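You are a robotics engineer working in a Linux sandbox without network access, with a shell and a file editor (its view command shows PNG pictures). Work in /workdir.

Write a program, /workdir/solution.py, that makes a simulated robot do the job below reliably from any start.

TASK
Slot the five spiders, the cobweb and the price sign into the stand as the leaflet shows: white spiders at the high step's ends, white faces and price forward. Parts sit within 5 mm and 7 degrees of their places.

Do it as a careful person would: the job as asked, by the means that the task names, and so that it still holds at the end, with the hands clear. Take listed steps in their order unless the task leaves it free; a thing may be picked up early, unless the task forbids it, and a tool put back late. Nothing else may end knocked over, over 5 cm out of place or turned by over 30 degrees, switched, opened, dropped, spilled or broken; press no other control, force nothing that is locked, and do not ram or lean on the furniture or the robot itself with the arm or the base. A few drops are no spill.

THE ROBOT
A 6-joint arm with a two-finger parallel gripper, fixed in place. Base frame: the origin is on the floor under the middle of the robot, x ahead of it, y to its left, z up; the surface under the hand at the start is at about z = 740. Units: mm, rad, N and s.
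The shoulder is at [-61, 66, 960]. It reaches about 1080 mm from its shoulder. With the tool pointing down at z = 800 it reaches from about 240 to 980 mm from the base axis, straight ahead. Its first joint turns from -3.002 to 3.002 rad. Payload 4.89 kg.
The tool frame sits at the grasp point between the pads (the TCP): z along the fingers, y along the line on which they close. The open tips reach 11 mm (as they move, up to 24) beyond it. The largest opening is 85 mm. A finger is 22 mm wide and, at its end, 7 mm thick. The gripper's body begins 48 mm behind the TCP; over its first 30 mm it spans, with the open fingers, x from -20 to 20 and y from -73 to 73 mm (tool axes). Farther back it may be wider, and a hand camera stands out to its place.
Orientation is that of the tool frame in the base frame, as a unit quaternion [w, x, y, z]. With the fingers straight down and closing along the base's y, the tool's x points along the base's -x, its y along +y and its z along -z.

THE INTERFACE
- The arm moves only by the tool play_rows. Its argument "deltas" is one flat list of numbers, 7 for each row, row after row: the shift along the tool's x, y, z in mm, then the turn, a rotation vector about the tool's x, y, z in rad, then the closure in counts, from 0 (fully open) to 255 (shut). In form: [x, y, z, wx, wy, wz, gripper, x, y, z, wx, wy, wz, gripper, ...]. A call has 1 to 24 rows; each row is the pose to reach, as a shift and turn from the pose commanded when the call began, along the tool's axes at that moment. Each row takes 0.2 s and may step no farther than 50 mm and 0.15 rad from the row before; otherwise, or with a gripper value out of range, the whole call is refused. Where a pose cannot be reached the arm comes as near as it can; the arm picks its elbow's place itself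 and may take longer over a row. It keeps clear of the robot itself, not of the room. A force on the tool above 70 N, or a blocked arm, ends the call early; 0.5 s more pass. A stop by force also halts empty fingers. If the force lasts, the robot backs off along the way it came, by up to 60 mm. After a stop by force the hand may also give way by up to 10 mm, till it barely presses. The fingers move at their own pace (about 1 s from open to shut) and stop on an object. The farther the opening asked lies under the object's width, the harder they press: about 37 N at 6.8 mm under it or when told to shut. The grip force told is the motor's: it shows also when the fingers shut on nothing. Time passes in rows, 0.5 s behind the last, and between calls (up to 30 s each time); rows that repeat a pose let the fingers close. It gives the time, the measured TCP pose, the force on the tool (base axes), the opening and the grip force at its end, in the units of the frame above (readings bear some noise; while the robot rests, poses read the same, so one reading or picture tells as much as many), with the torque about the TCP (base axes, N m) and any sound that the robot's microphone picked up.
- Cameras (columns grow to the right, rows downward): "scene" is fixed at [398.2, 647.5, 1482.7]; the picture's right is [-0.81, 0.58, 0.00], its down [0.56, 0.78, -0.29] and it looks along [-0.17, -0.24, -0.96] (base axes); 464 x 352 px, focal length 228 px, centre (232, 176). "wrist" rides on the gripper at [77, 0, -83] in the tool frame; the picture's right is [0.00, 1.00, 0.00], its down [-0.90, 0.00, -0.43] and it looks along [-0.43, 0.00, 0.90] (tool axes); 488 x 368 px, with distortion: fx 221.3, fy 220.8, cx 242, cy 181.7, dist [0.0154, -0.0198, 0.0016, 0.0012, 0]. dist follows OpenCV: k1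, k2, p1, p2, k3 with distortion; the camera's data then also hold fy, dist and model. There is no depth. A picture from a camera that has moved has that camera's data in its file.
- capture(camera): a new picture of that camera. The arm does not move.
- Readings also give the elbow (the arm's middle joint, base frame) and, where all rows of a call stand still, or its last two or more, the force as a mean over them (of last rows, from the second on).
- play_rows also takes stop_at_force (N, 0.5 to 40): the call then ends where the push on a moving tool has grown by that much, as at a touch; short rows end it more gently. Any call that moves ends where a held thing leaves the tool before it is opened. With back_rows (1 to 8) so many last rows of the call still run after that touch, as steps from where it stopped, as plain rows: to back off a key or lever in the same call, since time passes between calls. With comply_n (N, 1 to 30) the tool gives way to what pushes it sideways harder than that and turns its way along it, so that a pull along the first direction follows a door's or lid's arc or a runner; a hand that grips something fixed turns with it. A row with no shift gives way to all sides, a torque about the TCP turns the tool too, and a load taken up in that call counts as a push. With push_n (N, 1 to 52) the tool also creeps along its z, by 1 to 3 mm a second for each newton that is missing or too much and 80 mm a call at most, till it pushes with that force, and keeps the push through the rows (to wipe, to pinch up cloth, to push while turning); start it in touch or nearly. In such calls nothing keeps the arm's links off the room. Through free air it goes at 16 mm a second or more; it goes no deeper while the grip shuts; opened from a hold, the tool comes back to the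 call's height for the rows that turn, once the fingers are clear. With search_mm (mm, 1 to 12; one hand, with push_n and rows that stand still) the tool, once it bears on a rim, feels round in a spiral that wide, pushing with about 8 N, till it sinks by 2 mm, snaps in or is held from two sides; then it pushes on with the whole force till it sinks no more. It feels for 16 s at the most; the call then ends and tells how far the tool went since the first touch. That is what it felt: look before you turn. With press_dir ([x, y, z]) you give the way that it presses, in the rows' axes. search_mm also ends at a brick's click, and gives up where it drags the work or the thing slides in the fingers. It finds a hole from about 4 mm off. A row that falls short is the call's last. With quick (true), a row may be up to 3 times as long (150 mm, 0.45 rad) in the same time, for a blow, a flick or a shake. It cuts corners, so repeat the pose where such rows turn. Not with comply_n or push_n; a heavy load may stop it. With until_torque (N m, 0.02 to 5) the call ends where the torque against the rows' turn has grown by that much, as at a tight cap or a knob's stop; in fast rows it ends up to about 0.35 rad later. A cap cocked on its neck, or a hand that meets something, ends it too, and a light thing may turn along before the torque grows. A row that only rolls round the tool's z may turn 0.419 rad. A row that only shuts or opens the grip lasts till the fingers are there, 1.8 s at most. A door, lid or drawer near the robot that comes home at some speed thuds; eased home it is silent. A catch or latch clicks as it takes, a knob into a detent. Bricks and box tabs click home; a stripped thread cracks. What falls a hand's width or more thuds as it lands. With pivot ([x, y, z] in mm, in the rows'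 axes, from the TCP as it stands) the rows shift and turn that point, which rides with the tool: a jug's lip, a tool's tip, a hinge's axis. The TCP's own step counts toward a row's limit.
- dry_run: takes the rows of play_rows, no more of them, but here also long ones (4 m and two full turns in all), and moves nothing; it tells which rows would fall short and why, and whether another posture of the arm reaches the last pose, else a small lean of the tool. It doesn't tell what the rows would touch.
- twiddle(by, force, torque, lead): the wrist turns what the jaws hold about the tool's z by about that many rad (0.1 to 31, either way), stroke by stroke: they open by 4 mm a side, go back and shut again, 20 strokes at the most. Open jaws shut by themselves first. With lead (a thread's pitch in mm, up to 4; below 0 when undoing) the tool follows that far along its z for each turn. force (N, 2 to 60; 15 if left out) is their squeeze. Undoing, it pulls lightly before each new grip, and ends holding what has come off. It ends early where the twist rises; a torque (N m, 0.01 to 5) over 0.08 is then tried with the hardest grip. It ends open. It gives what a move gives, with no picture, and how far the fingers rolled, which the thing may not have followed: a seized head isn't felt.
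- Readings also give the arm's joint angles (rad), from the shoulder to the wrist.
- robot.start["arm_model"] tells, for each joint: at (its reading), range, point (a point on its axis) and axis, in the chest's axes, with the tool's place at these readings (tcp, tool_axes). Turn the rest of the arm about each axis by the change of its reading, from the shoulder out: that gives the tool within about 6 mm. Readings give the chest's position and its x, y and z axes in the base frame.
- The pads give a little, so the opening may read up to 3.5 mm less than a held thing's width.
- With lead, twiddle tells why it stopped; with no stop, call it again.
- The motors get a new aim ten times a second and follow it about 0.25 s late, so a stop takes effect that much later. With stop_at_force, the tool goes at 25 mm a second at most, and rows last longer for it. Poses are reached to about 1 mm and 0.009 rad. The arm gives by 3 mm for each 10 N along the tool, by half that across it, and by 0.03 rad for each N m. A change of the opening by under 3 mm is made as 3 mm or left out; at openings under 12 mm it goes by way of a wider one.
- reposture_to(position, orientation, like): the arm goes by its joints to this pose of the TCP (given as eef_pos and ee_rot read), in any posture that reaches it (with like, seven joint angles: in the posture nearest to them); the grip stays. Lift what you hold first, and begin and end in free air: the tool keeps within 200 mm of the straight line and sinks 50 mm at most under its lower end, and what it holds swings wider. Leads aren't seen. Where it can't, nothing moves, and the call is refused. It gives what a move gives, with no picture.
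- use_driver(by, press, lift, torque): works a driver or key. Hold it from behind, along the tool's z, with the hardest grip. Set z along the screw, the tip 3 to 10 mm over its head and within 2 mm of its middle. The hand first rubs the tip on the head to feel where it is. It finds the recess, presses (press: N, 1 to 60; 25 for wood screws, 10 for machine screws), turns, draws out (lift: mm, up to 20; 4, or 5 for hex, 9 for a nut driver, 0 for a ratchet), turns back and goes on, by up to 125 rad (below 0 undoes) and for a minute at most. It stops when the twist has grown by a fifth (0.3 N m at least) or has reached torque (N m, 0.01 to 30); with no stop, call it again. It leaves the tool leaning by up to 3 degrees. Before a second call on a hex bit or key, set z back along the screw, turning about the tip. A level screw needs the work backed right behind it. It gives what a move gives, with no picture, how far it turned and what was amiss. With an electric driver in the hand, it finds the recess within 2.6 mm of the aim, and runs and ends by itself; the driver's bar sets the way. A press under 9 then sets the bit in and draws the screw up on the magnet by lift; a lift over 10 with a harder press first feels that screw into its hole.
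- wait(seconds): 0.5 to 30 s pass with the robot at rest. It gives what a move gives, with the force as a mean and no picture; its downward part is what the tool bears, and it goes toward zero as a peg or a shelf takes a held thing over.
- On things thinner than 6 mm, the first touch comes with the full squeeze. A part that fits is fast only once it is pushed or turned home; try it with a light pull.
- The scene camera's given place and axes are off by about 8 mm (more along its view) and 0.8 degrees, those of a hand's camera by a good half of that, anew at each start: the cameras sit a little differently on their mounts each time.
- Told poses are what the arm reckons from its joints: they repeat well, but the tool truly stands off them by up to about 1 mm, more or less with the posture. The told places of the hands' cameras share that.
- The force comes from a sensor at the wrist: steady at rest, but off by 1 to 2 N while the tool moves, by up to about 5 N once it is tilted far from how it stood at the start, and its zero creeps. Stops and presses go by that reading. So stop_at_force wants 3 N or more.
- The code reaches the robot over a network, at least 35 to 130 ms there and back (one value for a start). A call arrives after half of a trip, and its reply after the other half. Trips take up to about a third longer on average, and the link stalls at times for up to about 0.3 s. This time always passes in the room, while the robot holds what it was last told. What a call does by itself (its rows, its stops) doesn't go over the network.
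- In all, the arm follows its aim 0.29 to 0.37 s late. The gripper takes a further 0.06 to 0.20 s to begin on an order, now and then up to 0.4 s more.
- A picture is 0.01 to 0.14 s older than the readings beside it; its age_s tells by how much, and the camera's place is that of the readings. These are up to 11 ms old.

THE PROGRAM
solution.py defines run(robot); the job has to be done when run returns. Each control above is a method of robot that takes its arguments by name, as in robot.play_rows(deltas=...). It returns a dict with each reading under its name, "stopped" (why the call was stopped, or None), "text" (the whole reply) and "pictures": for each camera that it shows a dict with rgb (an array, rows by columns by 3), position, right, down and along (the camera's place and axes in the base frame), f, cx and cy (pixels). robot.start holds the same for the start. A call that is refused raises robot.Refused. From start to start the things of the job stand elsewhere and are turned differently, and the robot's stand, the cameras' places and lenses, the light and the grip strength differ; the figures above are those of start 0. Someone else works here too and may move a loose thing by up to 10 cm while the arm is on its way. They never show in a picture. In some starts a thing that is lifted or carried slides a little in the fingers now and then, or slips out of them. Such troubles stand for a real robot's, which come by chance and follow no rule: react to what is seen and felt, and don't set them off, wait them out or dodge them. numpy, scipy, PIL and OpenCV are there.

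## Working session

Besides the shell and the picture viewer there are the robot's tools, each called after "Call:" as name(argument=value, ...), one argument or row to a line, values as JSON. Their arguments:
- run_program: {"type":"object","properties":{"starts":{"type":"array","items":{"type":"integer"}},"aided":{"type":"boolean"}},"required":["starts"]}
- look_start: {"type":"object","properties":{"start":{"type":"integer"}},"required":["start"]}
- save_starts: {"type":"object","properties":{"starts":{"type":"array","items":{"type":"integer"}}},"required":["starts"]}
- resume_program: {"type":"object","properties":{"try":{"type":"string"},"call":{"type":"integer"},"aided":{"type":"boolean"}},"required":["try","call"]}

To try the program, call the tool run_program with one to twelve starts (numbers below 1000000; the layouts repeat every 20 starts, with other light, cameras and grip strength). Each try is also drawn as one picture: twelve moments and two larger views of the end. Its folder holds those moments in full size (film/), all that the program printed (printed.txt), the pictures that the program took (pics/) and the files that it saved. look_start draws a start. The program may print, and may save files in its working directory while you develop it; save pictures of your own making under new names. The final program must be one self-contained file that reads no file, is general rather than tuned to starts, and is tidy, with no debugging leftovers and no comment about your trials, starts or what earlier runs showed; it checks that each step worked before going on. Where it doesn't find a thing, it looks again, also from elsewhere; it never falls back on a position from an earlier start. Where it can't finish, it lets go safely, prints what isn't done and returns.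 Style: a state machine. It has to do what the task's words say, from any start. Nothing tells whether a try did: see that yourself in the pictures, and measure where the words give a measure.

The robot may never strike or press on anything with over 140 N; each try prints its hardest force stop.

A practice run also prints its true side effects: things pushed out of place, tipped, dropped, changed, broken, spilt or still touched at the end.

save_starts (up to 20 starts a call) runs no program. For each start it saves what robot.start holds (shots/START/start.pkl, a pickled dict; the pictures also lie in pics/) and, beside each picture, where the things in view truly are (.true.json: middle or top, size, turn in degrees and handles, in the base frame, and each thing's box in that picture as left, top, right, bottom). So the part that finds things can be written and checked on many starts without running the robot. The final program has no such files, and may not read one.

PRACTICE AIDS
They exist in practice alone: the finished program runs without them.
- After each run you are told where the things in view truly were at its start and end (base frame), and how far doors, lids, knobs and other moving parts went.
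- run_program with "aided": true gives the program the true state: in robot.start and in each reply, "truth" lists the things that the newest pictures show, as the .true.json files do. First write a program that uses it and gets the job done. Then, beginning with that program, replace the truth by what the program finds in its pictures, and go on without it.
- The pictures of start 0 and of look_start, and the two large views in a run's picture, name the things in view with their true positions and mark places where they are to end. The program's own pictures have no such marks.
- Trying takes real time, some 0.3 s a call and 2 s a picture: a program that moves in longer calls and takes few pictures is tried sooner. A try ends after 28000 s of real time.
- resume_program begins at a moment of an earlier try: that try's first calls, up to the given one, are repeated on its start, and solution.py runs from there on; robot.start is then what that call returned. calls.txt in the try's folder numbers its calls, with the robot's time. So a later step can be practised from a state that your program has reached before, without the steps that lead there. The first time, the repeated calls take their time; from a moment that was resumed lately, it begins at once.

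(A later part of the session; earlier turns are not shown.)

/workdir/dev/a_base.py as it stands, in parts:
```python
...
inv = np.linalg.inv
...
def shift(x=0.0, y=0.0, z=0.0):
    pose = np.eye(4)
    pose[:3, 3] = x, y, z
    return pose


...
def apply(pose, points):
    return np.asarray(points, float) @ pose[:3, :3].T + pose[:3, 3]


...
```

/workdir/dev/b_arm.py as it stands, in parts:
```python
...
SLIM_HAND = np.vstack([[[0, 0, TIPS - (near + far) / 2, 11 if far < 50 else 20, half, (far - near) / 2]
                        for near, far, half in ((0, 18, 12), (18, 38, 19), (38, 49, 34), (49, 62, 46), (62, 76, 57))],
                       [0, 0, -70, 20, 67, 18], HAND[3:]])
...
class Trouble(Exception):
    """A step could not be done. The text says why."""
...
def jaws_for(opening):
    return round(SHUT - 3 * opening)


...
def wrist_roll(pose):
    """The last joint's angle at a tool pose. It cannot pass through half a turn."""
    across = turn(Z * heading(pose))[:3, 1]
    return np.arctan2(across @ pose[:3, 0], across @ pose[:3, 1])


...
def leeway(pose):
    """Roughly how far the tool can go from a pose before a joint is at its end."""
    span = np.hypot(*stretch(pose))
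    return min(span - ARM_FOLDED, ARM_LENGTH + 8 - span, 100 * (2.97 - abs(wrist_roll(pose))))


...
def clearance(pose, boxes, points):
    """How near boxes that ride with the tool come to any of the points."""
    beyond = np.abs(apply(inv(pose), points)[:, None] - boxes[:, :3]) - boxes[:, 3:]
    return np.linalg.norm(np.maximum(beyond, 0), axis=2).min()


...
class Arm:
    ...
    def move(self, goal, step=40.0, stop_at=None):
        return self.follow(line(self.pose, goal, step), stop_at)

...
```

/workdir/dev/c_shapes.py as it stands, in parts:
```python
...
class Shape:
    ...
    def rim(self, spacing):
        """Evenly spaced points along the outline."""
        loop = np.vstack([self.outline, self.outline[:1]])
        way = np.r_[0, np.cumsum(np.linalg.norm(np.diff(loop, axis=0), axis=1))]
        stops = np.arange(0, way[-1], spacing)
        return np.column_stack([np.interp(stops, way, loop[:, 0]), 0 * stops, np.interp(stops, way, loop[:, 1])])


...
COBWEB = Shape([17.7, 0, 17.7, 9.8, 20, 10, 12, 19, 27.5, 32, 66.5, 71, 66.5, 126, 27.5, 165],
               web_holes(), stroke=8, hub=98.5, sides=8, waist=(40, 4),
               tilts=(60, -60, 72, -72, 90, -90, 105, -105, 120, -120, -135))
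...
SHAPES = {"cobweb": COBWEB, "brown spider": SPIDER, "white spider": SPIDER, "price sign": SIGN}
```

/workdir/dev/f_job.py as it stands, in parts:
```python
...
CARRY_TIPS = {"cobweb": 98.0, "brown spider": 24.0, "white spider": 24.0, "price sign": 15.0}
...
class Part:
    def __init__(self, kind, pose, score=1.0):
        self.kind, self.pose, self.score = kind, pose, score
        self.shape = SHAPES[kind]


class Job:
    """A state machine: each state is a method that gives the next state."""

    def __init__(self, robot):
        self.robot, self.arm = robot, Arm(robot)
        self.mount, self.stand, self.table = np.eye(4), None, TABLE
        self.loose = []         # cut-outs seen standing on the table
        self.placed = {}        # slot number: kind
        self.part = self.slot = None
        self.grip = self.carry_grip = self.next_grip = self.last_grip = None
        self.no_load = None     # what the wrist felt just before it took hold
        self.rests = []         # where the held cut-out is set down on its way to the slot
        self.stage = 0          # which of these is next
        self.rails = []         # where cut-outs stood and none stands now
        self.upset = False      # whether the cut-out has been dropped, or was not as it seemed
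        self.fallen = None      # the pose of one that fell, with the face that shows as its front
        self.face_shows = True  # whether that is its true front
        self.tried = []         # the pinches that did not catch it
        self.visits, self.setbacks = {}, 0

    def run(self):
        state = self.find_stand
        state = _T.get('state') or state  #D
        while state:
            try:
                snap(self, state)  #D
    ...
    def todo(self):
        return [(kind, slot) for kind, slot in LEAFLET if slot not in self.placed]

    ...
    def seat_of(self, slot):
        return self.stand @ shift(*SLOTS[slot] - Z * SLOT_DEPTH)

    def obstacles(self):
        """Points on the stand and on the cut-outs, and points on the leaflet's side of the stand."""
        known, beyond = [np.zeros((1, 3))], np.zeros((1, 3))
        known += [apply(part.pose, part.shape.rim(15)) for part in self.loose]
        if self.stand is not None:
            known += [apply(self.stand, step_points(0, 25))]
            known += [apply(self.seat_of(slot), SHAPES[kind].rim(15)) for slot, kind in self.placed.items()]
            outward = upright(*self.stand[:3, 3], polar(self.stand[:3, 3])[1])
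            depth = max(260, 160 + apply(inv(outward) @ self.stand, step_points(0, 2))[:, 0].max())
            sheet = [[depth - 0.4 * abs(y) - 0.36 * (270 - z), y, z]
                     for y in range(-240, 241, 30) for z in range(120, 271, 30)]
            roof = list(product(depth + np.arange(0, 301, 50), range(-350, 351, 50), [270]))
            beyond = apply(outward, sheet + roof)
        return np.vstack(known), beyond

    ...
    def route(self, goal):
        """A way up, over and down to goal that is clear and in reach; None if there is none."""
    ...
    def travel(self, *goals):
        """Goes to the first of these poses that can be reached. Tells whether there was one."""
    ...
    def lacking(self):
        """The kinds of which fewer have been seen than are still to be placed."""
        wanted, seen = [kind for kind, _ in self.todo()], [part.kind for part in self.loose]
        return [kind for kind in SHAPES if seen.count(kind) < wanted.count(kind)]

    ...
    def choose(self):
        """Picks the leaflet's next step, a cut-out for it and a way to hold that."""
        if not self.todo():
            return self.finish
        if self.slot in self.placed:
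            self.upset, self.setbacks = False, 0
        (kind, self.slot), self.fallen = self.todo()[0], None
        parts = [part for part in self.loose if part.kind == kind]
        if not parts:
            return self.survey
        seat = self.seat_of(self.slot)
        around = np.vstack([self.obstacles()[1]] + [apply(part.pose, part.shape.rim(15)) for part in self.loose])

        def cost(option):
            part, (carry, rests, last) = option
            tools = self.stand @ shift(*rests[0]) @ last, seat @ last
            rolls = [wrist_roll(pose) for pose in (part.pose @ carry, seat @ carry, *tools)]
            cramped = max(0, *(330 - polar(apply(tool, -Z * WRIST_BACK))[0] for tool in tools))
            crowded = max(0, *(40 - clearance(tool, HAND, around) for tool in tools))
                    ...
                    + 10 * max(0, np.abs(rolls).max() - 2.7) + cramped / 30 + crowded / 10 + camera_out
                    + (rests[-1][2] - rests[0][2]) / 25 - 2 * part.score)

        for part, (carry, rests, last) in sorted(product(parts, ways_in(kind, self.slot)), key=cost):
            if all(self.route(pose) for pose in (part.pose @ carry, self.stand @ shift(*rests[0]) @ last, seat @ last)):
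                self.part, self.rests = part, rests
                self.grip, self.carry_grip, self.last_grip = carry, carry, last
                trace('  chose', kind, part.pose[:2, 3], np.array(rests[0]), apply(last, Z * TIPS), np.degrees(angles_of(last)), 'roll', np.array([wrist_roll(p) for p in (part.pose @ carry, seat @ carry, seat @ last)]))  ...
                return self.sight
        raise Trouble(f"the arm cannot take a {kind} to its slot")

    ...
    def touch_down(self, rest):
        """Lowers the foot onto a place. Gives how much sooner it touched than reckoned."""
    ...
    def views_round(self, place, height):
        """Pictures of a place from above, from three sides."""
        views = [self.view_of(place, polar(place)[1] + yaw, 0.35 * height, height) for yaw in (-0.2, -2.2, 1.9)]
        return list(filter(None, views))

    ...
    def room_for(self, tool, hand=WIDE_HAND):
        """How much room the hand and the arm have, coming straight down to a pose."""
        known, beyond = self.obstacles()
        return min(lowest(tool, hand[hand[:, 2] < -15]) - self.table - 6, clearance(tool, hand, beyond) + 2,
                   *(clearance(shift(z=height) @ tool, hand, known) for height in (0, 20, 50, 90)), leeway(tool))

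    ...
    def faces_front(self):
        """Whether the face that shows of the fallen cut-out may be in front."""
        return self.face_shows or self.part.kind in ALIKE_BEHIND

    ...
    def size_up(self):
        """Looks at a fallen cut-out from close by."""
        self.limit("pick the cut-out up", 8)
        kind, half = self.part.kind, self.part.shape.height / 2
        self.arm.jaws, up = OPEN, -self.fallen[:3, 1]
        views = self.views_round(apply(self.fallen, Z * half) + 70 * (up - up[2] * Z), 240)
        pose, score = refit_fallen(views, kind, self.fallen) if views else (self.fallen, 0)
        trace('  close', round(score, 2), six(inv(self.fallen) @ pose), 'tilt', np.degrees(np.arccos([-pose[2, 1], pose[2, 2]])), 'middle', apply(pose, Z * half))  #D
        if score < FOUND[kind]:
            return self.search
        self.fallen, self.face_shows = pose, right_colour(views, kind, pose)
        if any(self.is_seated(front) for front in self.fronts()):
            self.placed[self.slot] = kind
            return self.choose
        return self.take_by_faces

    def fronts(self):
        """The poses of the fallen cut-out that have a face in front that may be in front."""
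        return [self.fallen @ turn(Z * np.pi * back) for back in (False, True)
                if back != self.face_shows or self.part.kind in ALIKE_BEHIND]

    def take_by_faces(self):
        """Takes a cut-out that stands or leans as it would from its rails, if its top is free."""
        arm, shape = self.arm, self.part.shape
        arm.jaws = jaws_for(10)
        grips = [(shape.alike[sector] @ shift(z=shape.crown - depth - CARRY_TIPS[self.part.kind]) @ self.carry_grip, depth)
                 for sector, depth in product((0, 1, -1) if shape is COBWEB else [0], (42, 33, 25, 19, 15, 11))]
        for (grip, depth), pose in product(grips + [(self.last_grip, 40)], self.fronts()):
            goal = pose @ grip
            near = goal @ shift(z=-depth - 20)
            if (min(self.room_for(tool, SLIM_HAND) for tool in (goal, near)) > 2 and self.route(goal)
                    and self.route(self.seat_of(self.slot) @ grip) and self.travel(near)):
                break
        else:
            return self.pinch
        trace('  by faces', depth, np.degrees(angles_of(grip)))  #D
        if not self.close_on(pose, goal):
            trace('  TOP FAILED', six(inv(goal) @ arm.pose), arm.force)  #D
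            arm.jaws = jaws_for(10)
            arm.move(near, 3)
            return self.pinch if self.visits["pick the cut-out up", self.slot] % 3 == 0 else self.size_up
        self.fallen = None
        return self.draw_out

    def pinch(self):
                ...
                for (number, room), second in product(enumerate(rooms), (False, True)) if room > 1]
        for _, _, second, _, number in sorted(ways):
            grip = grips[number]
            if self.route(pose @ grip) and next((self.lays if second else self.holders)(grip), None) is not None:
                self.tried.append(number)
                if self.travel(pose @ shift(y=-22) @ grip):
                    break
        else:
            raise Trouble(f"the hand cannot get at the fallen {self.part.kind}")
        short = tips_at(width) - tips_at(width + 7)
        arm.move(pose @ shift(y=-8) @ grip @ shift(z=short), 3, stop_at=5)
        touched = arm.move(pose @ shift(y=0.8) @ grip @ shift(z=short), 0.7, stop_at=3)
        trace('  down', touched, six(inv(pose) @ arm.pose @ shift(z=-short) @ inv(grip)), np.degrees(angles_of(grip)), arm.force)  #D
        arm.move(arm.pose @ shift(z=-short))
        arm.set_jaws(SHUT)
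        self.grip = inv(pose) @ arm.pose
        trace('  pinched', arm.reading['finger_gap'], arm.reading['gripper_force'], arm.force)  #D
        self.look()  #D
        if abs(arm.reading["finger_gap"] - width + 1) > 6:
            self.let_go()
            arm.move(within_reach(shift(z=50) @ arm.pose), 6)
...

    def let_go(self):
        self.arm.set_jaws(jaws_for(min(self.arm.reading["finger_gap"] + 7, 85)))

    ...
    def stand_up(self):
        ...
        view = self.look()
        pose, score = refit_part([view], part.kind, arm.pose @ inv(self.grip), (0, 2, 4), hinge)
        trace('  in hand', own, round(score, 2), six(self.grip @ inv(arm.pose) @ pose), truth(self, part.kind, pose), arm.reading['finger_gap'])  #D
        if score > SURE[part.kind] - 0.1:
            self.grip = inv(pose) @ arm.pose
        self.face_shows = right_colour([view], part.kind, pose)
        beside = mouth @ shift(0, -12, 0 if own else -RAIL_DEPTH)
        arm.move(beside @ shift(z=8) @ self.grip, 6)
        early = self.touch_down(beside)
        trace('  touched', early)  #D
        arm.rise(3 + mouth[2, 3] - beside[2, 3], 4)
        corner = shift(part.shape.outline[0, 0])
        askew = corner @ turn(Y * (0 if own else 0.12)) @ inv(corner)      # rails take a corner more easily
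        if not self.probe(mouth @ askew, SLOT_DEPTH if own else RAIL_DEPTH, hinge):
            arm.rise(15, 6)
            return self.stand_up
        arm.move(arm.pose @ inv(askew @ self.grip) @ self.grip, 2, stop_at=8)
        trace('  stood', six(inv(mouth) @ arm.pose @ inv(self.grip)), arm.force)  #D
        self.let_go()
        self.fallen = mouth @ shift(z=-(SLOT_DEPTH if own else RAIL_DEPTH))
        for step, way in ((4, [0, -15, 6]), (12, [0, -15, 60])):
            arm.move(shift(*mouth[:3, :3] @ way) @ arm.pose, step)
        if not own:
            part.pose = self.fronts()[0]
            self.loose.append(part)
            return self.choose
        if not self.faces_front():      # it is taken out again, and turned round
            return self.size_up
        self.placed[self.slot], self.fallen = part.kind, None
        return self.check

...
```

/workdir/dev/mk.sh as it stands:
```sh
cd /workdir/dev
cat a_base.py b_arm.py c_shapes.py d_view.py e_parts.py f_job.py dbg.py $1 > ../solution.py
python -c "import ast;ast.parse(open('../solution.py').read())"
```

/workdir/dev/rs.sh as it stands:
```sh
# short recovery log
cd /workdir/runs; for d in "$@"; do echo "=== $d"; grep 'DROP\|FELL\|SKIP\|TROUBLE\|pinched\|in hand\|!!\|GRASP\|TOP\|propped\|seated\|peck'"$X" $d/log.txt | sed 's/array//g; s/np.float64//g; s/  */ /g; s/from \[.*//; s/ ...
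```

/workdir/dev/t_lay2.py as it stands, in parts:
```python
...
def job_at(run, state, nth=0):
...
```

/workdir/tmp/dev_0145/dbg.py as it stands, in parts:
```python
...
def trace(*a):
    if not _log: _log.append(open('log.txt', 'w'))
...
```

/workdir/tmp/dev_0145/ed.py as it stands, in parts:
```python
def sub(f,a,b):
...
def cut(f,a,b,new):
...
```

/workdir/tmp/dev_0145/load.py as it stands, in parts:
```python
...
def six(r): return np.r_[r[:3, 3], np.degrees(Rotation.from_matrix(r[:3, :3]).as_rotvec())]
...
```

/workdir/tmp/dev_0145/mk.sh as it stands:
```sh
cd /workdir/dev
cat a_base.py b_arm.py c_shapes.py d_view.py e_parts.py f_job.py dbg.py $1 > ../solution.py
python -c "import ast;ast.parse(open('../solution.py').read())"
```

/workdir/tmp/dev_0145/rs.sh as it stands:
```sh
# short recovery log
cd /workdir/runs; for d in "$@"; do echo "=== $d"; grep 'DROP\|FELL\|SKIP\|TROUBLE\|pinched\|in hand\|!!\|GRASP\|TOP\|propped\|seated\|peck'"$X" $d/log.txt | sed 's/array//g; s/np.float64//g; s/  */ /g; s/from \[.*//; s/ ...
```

```bash
cd /workdir/dev; cp -r /workdir/dev /workdir/tmp/dev_0420; cat ed.py; cat > /tmp/e1.py <<'EOF'
from ed import *
# a sign or white spider stood back to front in its own slot is taken straight out again
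sub(J, '''        if not self.faces_front():      # it is taken out again, and turned round
            return self.size_up
''', '''        if not self.faces_front():      # it is taken out again, and turned round
            return self.take_by_faces
''')
sub(J, '''        views = self.views_round(apply(self.fallen, Z * half) + 70 * (up - up[2] * Z), 240)
''', '''        middle = apply(self.fallen, Z * half) + 70 * (up - up[2] * Z)
        views = self.views_round(middle, 240) or self.views_round(middle, 330)
''')
# putting a blocked one off
sub(J, '''        self.shape = SHAPES[kind]


class Job:''', '''        self.shape = SHAPES[kind]
        self.left_at = None     # where it lies, if it fell and was left for later
        self.crowd = 0          # how many others were still standing then


class Job:''')
sub(J, '''        self.placed = {}        # slot number: kind
''', '''        self.waiting = []       # fallen ones that are left for later
        self.placed = {}        # slot number: kind
''')
sub(J, '''        known += [apply(part.pose, part.shape.rim(15)) for part in self.loose]
        if self.stand''', '''        known += [apply(part.pose, part.shape.rim(15)) for part in self.loose]
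        known += [apply(part.left_at, part.shape.rim(15)) for part in self.waiting]
        if self.stand''')
sub(J, '''[part.kind for part in self.loose]
        return [kind for kind in SHAPES''', '''[part.kind for part in self.loose + self.waiting]
        return [kind for kind in SHAPES''')
sub(J, '''        (kind, self.slot), self.fallen = self.todo()[0], None
        parts = [part for part in self.loose if part.kind == kind]
        if not parts:
            return self.survey
''', '''        self.fallen = None
        for kind, self.slot in self.todo():
            waiting = [part for part in self.waiting if part.kind == kind]
            parts = ([part for part in self.loose if part.kind == kind]
                     or [part for part in waiting if part.crowd > len(self.loose)])
            if parts or not waiting:
                break
        if not parts:
            return self.survey
''')
sub(J, '''                return self.sight
        raise Trouble(f"the arm cannot take''', '''                if part not in self.waiting:
                    return self.sight
                self.waiting.remove(part)
                self.upset, self.fallen = True, part.left_at
                return self.search
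        raise Trouble(f"the arm cannot take''')
sub(J, '''        else:
            raise Trouble(f"the hand cannot get at the fallen {self.part.kind}")
''', '''        else:
            return self.put_off
''')
sub(J, '''    def let_go(self):''', '''    def put_off(self):
        """Leaves a fallen cut-out till more of those that stand in the way have been taken."""
        if not self.loose:
            raise Trouble(f"the hand cannot get at the fallen {self.part.kind}")
        self.part.left_at, self.part.crowd = self.fallen, len(self.loose)
        self.waiting.append(self.part)
        return self.choose

    def let_go(self):''')
EOF
PYTHONPATH=. python /tmp/e1.py; cat res.sh; grep -n '> \|TROUBLE' ../runs/041_start120/log.txt | tail -12; grep -n '> \|TROUBLE' ../runs/041_start127/log.txt | tail -12; grep -n '> \|TROUBLE' ../runs/041_start124/log.txt | tail -8
```

```text
def sub(f,a,b):
    s=open(f).read(); assert s.count(a)==1,(f,a,s.count(a)); open(f,'w').write(s.replace(a,b))
def cut(f,a,b,new):
    s=open(f).read(); assert s.count(a)==1,(f,a,s.count(a)); i=s.index(a); j=s.index(b,i); open(f,'w').write(s[:i]+new+s[j:])
J='f_job.py'
# usage: res.sh run_folder call [extra files]
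cd /workdir/dev
python -c "
import base64,sys
print('_RESUME = (%d, %r)' % (int('$2'), base64.b64encode(open('../runs/$1/s%03d.pkl' % int('$2'),'rb').read()).decode()))" > /tmp/res.py
sh mk.sh "/tmp/res.py $3 $4"
96:> choose 1 t 354.5 call 176
98:> sight 2 t 354.5 call 179
101:> grasp 2 t 365.5 call 184
103:> draw_out 2 t 376.6 call 189
105:> carry 2 t 379.4 call 191
107:> note_drop 2 t 387.1 call 196
110:> search 2 t 393.5 call 200
116:> size_up 2 t 415.1 call 213
121:> take_by_faces 2 t 449.2 call 226
122:> pinch 2 t 449.2 call 226
124:TROUBLE pinch the hand cannot get at the fallen white spider
125:> back_off 2 t 449.2 call 226
317:> carry 6 t 1109.9 call 590
319:> note_drop 6 t 1116.8 call 595
322:> search 6 t 1123.5 call 599
328:> size_up 6 t 1145.3 call 612
333:> take_by_faces 6 t 1175.2 call 625
334:> pinch 6 t 1175.2 call 625
340:> stand_up 6 t 1203.0 call 639
348:> size_up 6 t 1246.8 call 659
353:> take_by_faces 6 t 1274.2 call 673
354:> pinch 6 t 1274.2 call 673
355:TROUBLE pinch the price sign is stuck askew in the stand
356:> back_off 6 t 1274.2 call 673
30:> carry 0 t 127.5 call 59
32:> note_drop 0 t 133.9 call 64
35:> search 0 t 140.7 call 68
41:> size_up 0 t 162.5 call 81
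46:> take_by_faces 0 t 204.4 call 94
47:> pinch 0 t 204.4 call 94
49:TROUBLE pinch the hand cannot get at the fallen cobweb
50:> back_off 0 t 204.4 call 94
```

```bash
cd /workdir/dev; sh res.sh 041_start120 226; cat ../runs/041_start120/calls.txt | sed -n 224,229p
```

```text
224 448.3 s play_rows
225 449.2 s play_rows
226 449.2 s capture
```

Call:
resume_program(
  try="041_start120",
  call=226,
  aided=true,
)

```text
start 120: the program ran to its end; ended at 1455 s after 583 calls; force stops 0; side effects: none; picture: runs/042_start120/film.png
truly, at the start (base frame, mm): stepped display stand middle [332.0, 474.0, 772.0], turned 124.0 degrees; brown display spider middle [17.0, 661.0, 803.0], turned -40.0 degrees; brown display spider middle [517.0, 192.0, 803.0], turned -54.0 degrees; brown display spider middle [614.0, 262.0, 803.0], turned -54.0 degrees; white display spider middle [56.0, 707.0, 803.0], turned -40.0 degrees; white display spider middle [565.0, 227.0, 803.0], turned -54.0 degrees; cobweb cutout middle [93.0, 751.0, 836.0], turned -40.0 degrees; price sign middle [468.0, 157.0, 782.0], turned -54.0 degrees; spider and price board middle [541.0, 209.0, 751.0], turned -54.0 degrees; orange t-shirt middle [749.0, 380.0, 772.0], its own corners (two of the hem, then the upper outer ends) [[696.0, 321.0, 741.0], [741.0, 378.0, 741.0], [853.0, 345.0, 741.0], [656.0, 396.0, 741.0]], the middle of its top edge [824.0, 423.0, 745.0], 21% lying open
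truly, at the end (base frame, mm): stepped display stand middle [332.0, 474.0, 772.0], turned 124.0 degrees; brown display spider middle [321.0, 467.0, 844.0], turned 124.0 degrees; brown display spider middle [426.0, 410.0, 799.0], turned 124.0 degrees; brown display spider middle [309.0, 585.0, 799.0], turned 124.0 degrees; white display spider middle [398.0, 352.0, 844.0], turned 124.0 degrees; white display spider middle [244.0, 581.0, 844.0], turned 124.0 degrees; cobweb cutout middle [285.0, 443.0, 877.0], turned -56.0 degrees; price sign middle [368.0, 498.0, 778.0], turned 124.0 degrees; spider leaflet middle [526.0, 704.0, 873.0], turned -66.0 degrees; spider and price board middle [542.0, 210.0, 751.0], turned -54.0 degrees
lay_down: it slipped out of the fingers
lay_down: it slipped out of the fingers
All seven cut-outs are in their slots.
```

```bash
cd /workdir; grep '^> ' runs/042_start120/log.txt | awk '{printf "%s:%s ", $2,$3}'; echo; sh dev/rs.sh 042_start120
```

```text
back_off:2 survey:2 search:2 size_up:2 take_by_faces:2 pinch:2 put_off:2 choose:2 sight:2 grasp:2 draw_out:2 carry:2 feel:2 regrip:2 feel_again:2 insert:2 release:2 check:2 choose:2 search:3 size_up:3 take_by_faces:3 pinch:3 put_off:3 choose:3 sight:4 grasp:4 draw_out:4 carry:4 feel:4 regrip:4 feel_again:4 regrip:4 feel_again:4 insert:4 release:4 check:4 choose:4 search:3 size_up:3 take_by_faces:3 pinch:3 lay_down:3 note_drop:3 search:3 size_up:3 take_by_faces:3 pinch:3 lay_down:3 note_drop:3 search:3 size_up:3 take_by_faces:3 pinch:3 stand_up:3 choose:3 sight:3 grasp:3 draw_out:3 carry:3 feel:3 insert:3 release:3 check:3 choose:3 sight:5 grasp:5 draw_out:5 carry:5 feel:5 regrip:5 feel_again:5 insert:5 release:5 check:5 choose:5 sight:6 grasp:6 draw_out:6 carry:6 feel:6 regrip:6 feel_again:6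 regrip:6 feel_again:6 insert:6 release:6 check:6 choose:6 finish:6 
=== 042_start120
 FELL 0.95 [([571.0, 232.0, 763.0], -51.0, 0)] ;ppp seated 2 0.92; FELL 0.95 [([571.0, 232.0, 763.0], -51.0, 0)] ;pp seated 4 0.9; FELL 0.97 [([571.0, 233.0, 763.0], -51.0, 0)] ; pinched 67.2;
DROP white spider lay_down 1004.8 ; FELL 0.98 [([536.0, 200.0, 763.0], -64.0, 0)] ; pinched 66.7;
DROP white spider lay_down 1116.3 ; FELL 0.92 [([520.0, 168.0, 763.0], 81.0, 180)] ; pinched 67.2; hand False 0.82 [-0.6 -1.3 -0.3] yaw -179.8 tilt 91;ppp seated 3 0.87;p seated 5 0.85;p seated 6 0.94;
```

```bash
cd /workdir; grep -n -B14 -A3 'DROP' runs/042_start120/log.txt | cut -c1-220; cat runs/042_start120/calls.txt | sed -n '385,400p'
```

```text
179-  dry  row 19, 20, 21, 22, 23, 24 (row 19: the arm would meet the robot's body; short by 48.0 mm and 3.77 rad [  6. 647. 793.]
180-  dry  row 19, 20, 21, 22, 23, 24 (row 19: the arm would meet the robot's body; short by 46.0 mm and 3.787 ra [  6. 647. 793.]
181-  dry  row 19, 20, 21, 22, 23, 24 (row 19: the arm would meet the robot's body; short by 19.0 mm and 0.663 ra [  6. 647. 793.]
182-  dry  row 18, 19, 20, 21, 22, 23, 24 (row 18: the arm would meet the robot's body; short by 26.0 mm and 1.39 [  6. 647. 793.]
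183-  dry  row 19, 20, 21, 22, 23, 24 (row 19: the arm would meet the robot's body; short by 55.0 mm and 3.613 ra [  6. 647. 793.]
184-  dry  row 19, 20, 21, 22, 23, 24 (row 19: the arm would meet the robot's body; short by 34.0 mm and 1.902 ra [ 44. 693. 793.]
185-  dry  row 19 (row 19: the arm would meet the robot's body; short by 46.0 mm and 3.805 rad; another posture o [ 44. 693. 793.]
186-  dry  row 19 (row 19: the arm would meet the robot's body; short by 44.0 mm and 3.805 rad; another posture o [ 44. 693. 793.]
187-  dry  row 19, 20, 21, 22, 23, 24 (row 19: the arm would meet the robot's body; short by 35.0 mm and 1.92 rad [ 44. 693. 793.]
188-  dry  row 19 (row 19: the arm would meet the robot's body; short by 49.0 mm and 3.805 rad; another posture o [ 44. 693. 793.]
189-  dry  row 18, 19, 20, 21, 22, 23, 24 (row 18: the arm would meet the robot's body; short by 32.0 mm and 1.76 [ 44. 693. 793.]
190-  dry  row 19 (row 19: the arm would meet the robot's body; short by 45.0 mm and 3.805 rad; another posture o [ 44. 693. 793.]
191-  dry  row 18, 19, 20, 21, 22, 23, 24 (row 18: the arm would meet the robot's body; short by 32.0 mm and 1.76 [ 44. 693. 793.]
192-  lays [-3, -3, 8, 8]
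193:DROP white spider lay_down 1004.8 moved [-65.32 -44.76 162.41]
194-> note_drop 3 t 1004.8 call 542
195-  [v043]
196-  parts [('pri', array([468., 158.]), -54, 0.92), ('bro', array([615., 263.]), -54, 0.87)]
--
219-  lays [-23, -23, -23, -23]
220-  down False [ 0.12 -0.52  0.34 -0.06  0.19 -0.24] [90. 60.  0.] [1.3 0.5 3. ]
221-  pinched 66.7 26.1 [1.3 0.7 3.8]
222-  [v050]
223-> lay_down 3 t 1104.2 call 598
224-  holders [(-19, False), (-19, False), (-15, False), (-19, False), (18, False), (-6, False)]
225-  dry  row 13, 14, 15, 16, 17, 18, 19, 20, 21, 22 (row 13: the arm would meet the robot's body; short by 46.0 [ 45. 693. 798.]
226-  dry  row 13, 14, 15, 16, 17, 18, 19, 20, 21, 22, 23, 24 (row 13: the arm would meet the robot's body; short [ 25. 670. 868.]
227-  holders [(-20, False), (-20, False), (-20, False), (-20, False), (-4, False), (-13, False), (-32, True)]
228-  holders []
229-  holders [(-20, False), (-20, False), (-20, False), (-20, False), (-20, False), (-19, False), (-35, True)]
230-  holders []
231-  holders [(-20, False), (-20, False), (5, False), (-20, False)]
232-  lays [-22, -22, -22, -22]
233:DROP white spider lay_down 1116.3 moved [-130.5   -47.8   186.37]
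234-> note_drop 3 t 1116.3 call 612
235-> search 3 t 1116.3 call 612
236-  [v051]
385 763.9 s play_rows
386 763.9 s capture
387 775.0 s dry_run
388 780.1 s play_rows
389 781.0 s play_rows
390 781.1 s capture
391 781.6 s dry_run
392 786.5 s play_rows
393 787.4 s play_rows
394 787.5 s capture
395 788.2 s dry_run
396 792.9 s play_rows
397 797.4 s play_rows
398 798.3 s play_rows
399 798.4 s capture
400 799.9 s dry_run
```

```bash
cd /workdir/dev; sh res.sh 041_start127 639
```

```text
(no output)
```

Call:
resume_program(
  try="041_start127",
  call=639,
  aided=true,
)

```text
start 127: the program ran to its end; ended at 1695 s after 269 calls; force stops 0; side effects: none; picture: runs/043_start127/film.png
truly, at the start (base frame, mm): stepped display stand middle [410.0, 505.0, 772.0], turned 102.0 degrees; brown display spider middle [158.0, 706.0, 803.0], turned -40.0 degrees; brown display spider middle [621.0, 185.0, 803.0], turned -47.0 degrees; brown display spider middle [708.0, 267.0, 803.0], turned -47.0 degrees; white display spider middle [196.0, 752.0, 803.0], turned -40.0 degrees; white display spider middle [665.0, 226.0, 803.0], turned -47.0 degrees; cobweb cutout middle [233.0, 797.0, 836.0], turned -40.0 degrees; price sign middle [578.0, 144.0, 782.0], turned -47.0 degrees
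truly, at the end (base frame, mm): stepped display stand middle [410.0, 505.0, 772.0], turned 102.0 degrees; brown display spider middle [396.0, 502.0, 844.0], turned 102.0 degrees; brown display spider middle [429.0, 616.0, 799.0], turned 102.0 degrees; brown display spider middle [474.0, 411.0, 799.0], turned 102.0 degrees; white display spider middle [368.0, 637.0, 844.0], turned 102.0 degrees; white display spider middle [426.0, 368.0, 844.0], turned 102.0 degrees; cobweb cutout middle [358.0, 494.0, 877.0], turned -78.0 degrees; price sign middle [451.0, 514.0, 778.0], turned -77.0 degrees; spider leaflet middle [650.0, 752.0, 873.0], turned -52.0 degrees; spider and cobweb board middle [176.0, 728.0, 751.0], turned -40.0 degrees
pinch: the price sign is stuck askew in the stand
put_off: the hand cannot get at the fallen price sign
pinch: the price sign is stuck askew in the stand
put_off: the hand cannot get at the fallen price sign
Not done: no price sign is in slot 7.
```

```bash
cd /workdir; grep '^> ' runs/043_start127/log.txt | awk '{printf "%s:%s ", $2,$3}'; echo; sh dev/rs.sh 043_start127
```

```text
stand_up:6 take_by_faces:6 pinch:6 back_off:6 survey:6 search:6 size_up:6 take_by_faces:6 pinch:6 put_off:6 back_off:6 survey:6 search:6 size_up:6 take_by_faces:6 pinch:6 back_off:6 survey:6 search:6 size_up:6 take_by_faces:6 pinch:6 put_off:6 give_up:6 
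=== 043_start127
 hand True 0.87 [ 0.4 -0.3 1.6] yaw -179.4 tilt 91;pTROUBLE pinch the price sign is stuck askew in the stand; FELL 0.9 [] ;TROUBLE put_off the hand cannot get at the fallen price sign; FELL 0.89 [] ;TROUBLE pinch the price sign is stuck askew in the stand; FELL 0.87 [] ;TROUBLE put_off the hand cannot get at the fallen price sign;
```

```bash
cd /workdir/dev; cat t_lay2.py load.py; sed -n 1,25p ../runs/043_start127/log.txt | cut -c1-200
```

```text
exec(open('load.py').read())
def job_at(run, state, nth=0):
    ls=[l.split() for l in open('../runs/%s/log.txt'%run) if l.startswith('> '+state+' ')]
    d,name,jaws=pickle.load(open('../runs/%s/s%03d.pkl'%(run,int(ls[nth][-1])),'rb'))
    class R: start={}
    j=Job(R)
    def live(v):
        if isinstance(v,tuple) and len(v)==3 and isinstance(v[0],str) and v[0]=='PART':
            p=Part(v[2]['kind'],v[2]['pose']); return p
        if isinstance(v,list): return [live(x) for x in v]
        return v
    j.__dict__.update({k:live(v) for k,v in d.items()}); j.route=lambda p: True
    return j
if __name__=='__main__':
  for run in ('040_start101','040_start106'):
    j=job_at(run,'pinch'); print(run,j.stand[:3,3],np.degrees(yaw_of(j.stand)),'fallen',j.fallen[:3,3],j.fallen[:3,2])
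    G=pinches(COBWEB); print([round(j.room_for(j.fallen@g)) for g in G])
    (front, back, height) = STEPS[1]; shape=COBWEB
    leant = turn(X * rad(-54)) @ shift(0, -1.5, -height / np.cos(rad(54)))
    places = [upright(0, edge, height, yaw) @ leant for edge, yaw in ((front, 0), (back, np.pi))]
    rails = np.array(j.rails + [part.pose for part in j.loose])[:, :3, 3]
    for x, place in product((0, -100, 100), places):
        pose = j.stand @ shift(x) @ place
        aside = np.linalg.norm(rails[:, None] - apply(pose, shape.rim(15)), axis=2).min() - 70
        print(x,[round(j.room_for(pose@g)) for g in G],round(aside),round(polar(apply(pose, Z * shape.hub))[0] - 300),[round(j.room_for(pose@grip_at(0,150,s)@shift(z=-30),SLIM_HAND)) for s in (1,-1)])
import pickle,time,sys,json,glob
exec(''.join(open(f).read() for f in ['a_base.py','b_arm.py','c_shapes.py','d_view.py','e_parts.py','f_job.py']))
trace=print
np.set_printoptions(suppress=True,precision=2,linewidth=200)
L=lambda s,n: pickle.load(open(f'../runs/009_start{s}/{n}.pkl','rb'))
KIND={'brown display spider':'brown spider','white display spider':'white spider','cobweb cutout':'cobweb','price sign':'price sign'}
def tpose(t,z=753): return upright(*t['centre'][:2], z, rad(t['yaw']))
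def six(r): return np.r_[r[:3, 3], np.degrees(Rotation.from_matrix(r[:3, :3]).as_rotvec())]
def rect(v,P,xr=(-75,75),zr=(-5,110),res=0.25,y=-1.5):
    xs,zs=np.meshgrid(np.arange(*xr,res),np.arange(zr[1],zr[0],-res))
    uv=v.project(apply(P,np.stack([xs,0*xs+y,zs],-1))).astype(np.float32)
    return cv2.remap(np.clip(v.rgb-8,0,255).astype(np.uint8),uv[...,0],uv[...,1],cv2.INTER_CUBIC)
def overlay(im,shape,xr=(-75,75),zr=(-5,110),res=0.25):
    im=np.ascontiguousarray(im); cs,_=cv2.findContours(shape.mask,cv2.RETR_LIST,cv2.CHAIN_APPROX_NONE)
    for c in cs:
        p=c[:,0]/4+[shape.LEFT,shape.BOTTOM]; q=np.column_stack([(p[:,0]-xr[0])/res,(zr[1]-p[:,1])/res])
        cv2.polylines(im,[np.int32(np.round(q))],True,(0,255,255),1)
    return im
> stand_up 6 t 1203.0 call 639
  holders [(-12, False), (-12, False), (-12, False), (-12, False), (-12, False), (-12, False), (-12, False), (-11, False), (-12, False), (-12, False), (-12, False), (-12, False), (-29, True)]
  [v001]
  in hand True 0.87 [ 0.25  0.   -2.04 -0.    0.09  0.  ] T [ 0.4 -0.3  1.6] yaw -179.4 tilt 91 h 58.0 58.0
  touched -1.6501864708558784
  peck [0. 0.] [-0.36 -0.03 -0.96] [-0.08  1.04  0.1 ]
  push [  0.06   0.24 -10.07] [0.85 0.13 4.6 ]
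  stood [  0.05   0.23 -10.08   0.48  -0.15   0.3 ] [-2.7 -2.7  5.7]
> take_by_faces 6 t 1243.7 call 658
> pinch 6 t 1243.7 call 658
TROUBLE pinch the price sign is stuck askew in the stand
> back_off 6 t 1243.7 call 658
> survey 6 t 1245.5 call 660
  [v002]
  parts []
  [v003]
  parts []
  [v004]
  parts []
  [v005]
  parts []
  [v006]
  parts []
  [v007]
  parts []
```

```bash
cd /workdir/dev; cat > /tmp/t.py <<'EOF'
__name__='x'
exec(open('t_lay2.py').read())
j=job_at('043_start127','take_by_faces')
shape=j.part.shape
print(j.face_shows, six(inv(j.seat_of(6))@j.fallen))
grips = [(shape.alike[0] @ shift(z=shape.crown - depth - CARRY_TIPS[j.part.kind]) @ j.carry_grip, depth) for depth in (42, 33, 25, 19, 15, 11)]
for (grip, depth), pose in product(grips + [(j.last_grip, 40)], j.fronts()):
    goal=pose@grip; near=goal@shift(z=-depth-20)
    known,beyond=j.obstacles()
    print(depth, [round(j.room_for(t,SLIM_HAND),1) for t in (goal,near)], round(leeway(goal)), round(wrist_roll(goal),2), round(wrist_roll(j.seat_of(6)@grip),2), [round(clearance(shift(z=h)@goal,SLIM_HAND,known),1) for h in (0,20,50,90)])
EOF
python /tmp/t.py
```

```text
False [0. 0. 0. 0. 0. 0.]
42 [np.float64(0.0), np.float64(5.6)] 90 2.07 -1.07 [np.float64(0.0), np.float64(0.0), np.float64(0.0), np.float64(17.8)]
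33 [np.float64(0.0), np.float64(5.6)] 90 2.07 -1.07 [np.float64(0.0), np.float64(0.0), np.float64(2.6), np.float64(25.1)]
25 [np.float64(0.0), np.float64(5.6)] 90 2.07 -1.07 [np.float64(0.0), np.float64(0.0), np.float64(7.7), np.float64(28.9)]
19 [np.float64(0.0), np.float64(5.6)] 90 2.07 -1.07 [np.float64(0.0), np.float64(0.0), np.float64(10.5), np.float64(28.9)]
15 [np.float64(0.0), np.float64(5.6)] 90 2.07 -1.07 [np.float64(0.0), np.float64(0.0), np.float64(12.2), np.float64(28.9)]
11 [np.float64(0.0), np.float64(5.6)] 90 2.07 -1.07 [np.float64(0.0), np.float64(0.0), np.float64(12.8), np.float64(29.0)]
40 [np.float64(0.0), np.float64(19.3)] 90 2.07 -1.07 [np.float64(0.0), np.float64(0.0), np.float64(13.1), np.float64(29.1)]
```

```bash
cd /workdir/dev; cat > /tmp/e1.py <<'EOF'
from ed import *
cut(J, '''        arm, shape = self.arm, self.part.shape
        arm.jaws = jaws_for(10)
''', '''        trace('  by faces\'''', '''        arm, shape, seat = self.arm, self.part.shape, self.seat_of(self.slot)
        arm.jaws = jaws_for(10)
        top = shift(z=shape.crown - CARRY_TIPS[self.part.kind]) @ self.carry_grip
        grips = [(shape.alike[sector] @ shift(z=-depth) @ top, depth)
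                 for sector, depth in product((0, 1, -1) if shape is COBWEB else [0], (42, 33, 25, 19, 15, 11))]
        for (grip, depth), pose in product(grips + [(self.last_grip, 40)], self.fronts()):
            goal = pose @ grip
            near = goal @ shift(z=-depth - 20)
            as_slotted = grip is self.last_grip and np.linalg.norm((pose - seat)[:3, 3]) < 6
            roomy = as_slotted or min(self.room_for(tool, SLIM_HAND) for tool in (goal, near)) > 2
            if roomy and self.route(goal) and self.route(seat @ grip) and self.travel(near):
                break
        else:
            return self.pinch
''')
EOF
PYTHONPATH=. python /tmp/e1.py; sh res.sh 041_start127 639
```

```text
(no output)
```

Call:
resume_program(
  try="041_start127",
  call=639,
  aided=true,
)

```text
start 127: the program ran to its end; ended at 1307 s after 53 calls; force stops 0; side effects: none; picture: runs/044_start127/film.png
truly, at the start (base frame, mm): stepped display stand middle [410.0, 505.0, 772.0], turned 102.0 degrees; brown display spider middle [158.0, 706.0, 803.0], turned -40.0 degrees; brown display spider middle [621.0, 185.0, 803.0], turned -47.0 degrees; brown display spider middle [708.0, 267.0, 803.0], turned -47.0 degrees; white display spider middle [196.0, 752.0, 803.0], turned -40.0 degrees; white display spider middle [665.0, 226.0, 803.0], turned -47.0 degrees; cobweb cutout middle [233.0, 797.0, 836.0], turned -40.0 degrees; price sign middle [578.0, 144.0, 782.0], turned -47.0 degrees
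truly, at the end (base frame, mm): stepped display stand middle [410.0, 505.0, 772.0], turned 102.0 degrees; brown display spider middle [395.0, 502.0, 844.0], turned 102.0 degrees; brown display spider middle [429.0, 616.0, 799.0], turned 102.0 degrees; brown display spider middle [474.0, 411.0, 799.0], turned 102.0 degrees; white display spider middle [368.0, 637.0, 844.0], turned 102.0 degrees; white display spider middle [426.0, 368.0, 844.0], turned 102.0 degrees; cobweb cutout middle [357.0, 493.0, 877.0], turned -78.0 degrees; price sign middle [451.0, 514.0, 778.0], turned 102.0 degrees; spider leaflet middle [650.0, 752.0, 873.0], turned -52.0 degrees; orange t-shirt middle [855.0, 415.0, 772.0], its own corners (two of the hem, then the upper outer ends) [[802.0, 356.0, 741.0], [847.0, 413.0, 741.0], [959.0, 381.0, 741.0], [762.0, 431.0, 741.0]], the middle of its top edge [930.0, 459.0, 745.0], 21% lying open; spider and price board middle [642.0, 205.0, 751.0], turned -47.0 degrees
All seven cut-outs are in their slots.
```

```bash
cd /workdir; grep '^> ' runs/044_start127/log.txt | awk '{printf "%s:%s ", $2,$3}'; echo; sh dev/rs.sh 044_start127; sh dev/mk.sh
```

```text
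stand_up:6 take_by_faces:6 draw_out:6 carry:6 feel:6 insert:6 release:6 check:6 choose:6 finish:6 
=== 044_start127
 hand True 0.89 [ 0.1 -0.4 1.8] yaw 180.0 tilt 91;pp seated 6 0.94;
```

```bash
cd /workdir/dev; cat > lint.py <<'EOF'
import ast,re
src=''.join(l for f in ['a_base.py','b_arm.py','c_shapes.py','d_view.py','e_parts.py','f_job.py'] for l in open(f) if not l.rstrip().endswith('#D'))
t=ast.parse(src)
for i,l in enumerate(src.split('\n'),1):
    if len(l)>120: print('LONG',i,len(l),l.strip()[:80])
loads={n.id for n in ast.walk(t) if isinstance(n,ast.Name) and isinstance(n.ctx,ast.Load)}|{n.attr for n in ast.walk(t) if isinstance(n,ast.Attribute) and isinstance(n.ctx,ast.Load)}
for n in ast.walk(t):
    if isinstance(n,(ast.Import,ast.ImportFrom)):
        for a in n.names:
            if (a.asname or a.name) not in loads: print('IMPORT',a.name)
    if isinstance(n,(ast.FunctionDef,ast.ClassDef)) and n.name not in loads and not n.name.startswith('__'): print('DEF',n.name)
    if isinstance(n,ast.FunctionDef):
        ld={m.id for m in ast.walk(n) if isinstance(m,ast.Name) and isinstance(m.ctx,ast.Load)}
        for m in ast.walk(n):
            if isinstance(m,ast.Name) and isinstance(m.ctx,ast.Store) and m.id not in ld and m.id!='_': print('VAR',n.name,m.id)
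        for a in n.args.args:
            if a.arg not in ld and a.arg!='self': print('ARG',n.name,a.arg)
    if isinstance(n,ast.Attribute) and isinstance(n.ctx,ast.Store) and n.attr not in loads: print('ATTR',n.attr)
for n in t.body:
    if isinstance(n,ast.Assign):
        for m in ast.walk(n):
            if isinstance(m,ast.Name) and isinstance(m.ctx,ast.Store) and m.id not in loads: print('CONST',m.id)
import builtins
stores={n.id for n in ast.walk(t) if isinstance(n,ast.Name) and isinstance(n.ctx,ast.Store)}|{a.arg for n in ast.walk(t) if isinstance(n,ast.arguments) for a in n.args+n.kwonlyargs+([n.vararg] if n.vararg else [])}|{n.name for n in ast.walk(t) if isinstance(n,(ast.FunctionDef,ast.ClassDef,ast.ExceptHandler))}|{a.asname or a.name for n in ast.walk(t) if isinstance(n,(ast.Import,ast.ImportFrom)) for a in n.names}
print('UNDEFINED',{n.id for n in ast.walk(t) if isinstance(n,ast.Name)}-stores-set(dir(builtins)))
print(len(src.split('\n')),'lines')
EOF
python lint.py
```

```text
VAR pinch touched
VAR stand_up early
UNDEFINED set()
1644 lines
```

```bash
cd /workdir/dev; cat > /tmp/e1.py <<'EOF'
from ed import *
sub(J,'''        touched = arm.move(pose @ shift(y=0.8)''','''        arm.move(pose @ shift(y=0.8)''')
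sub(J,"trace('  down', touched, ","trace('  down', ")
sub(J,'''        early = self.touch_down(beside)
        trace('  touched', early)  #D
''','''        self.touch_down(beside)
''')
sub(J,'''        """The poses of the fallen cut-out that have a face in front that may be in front."""''','''        """The fallen cut-out's pose, each way round that it may go into its slot."""''')
EOF
PYTHONPATH=. python /tmp/e1.py; python lint.py; sh mk.sh
```

```text
UNDEFINED set()
1644 lines
```

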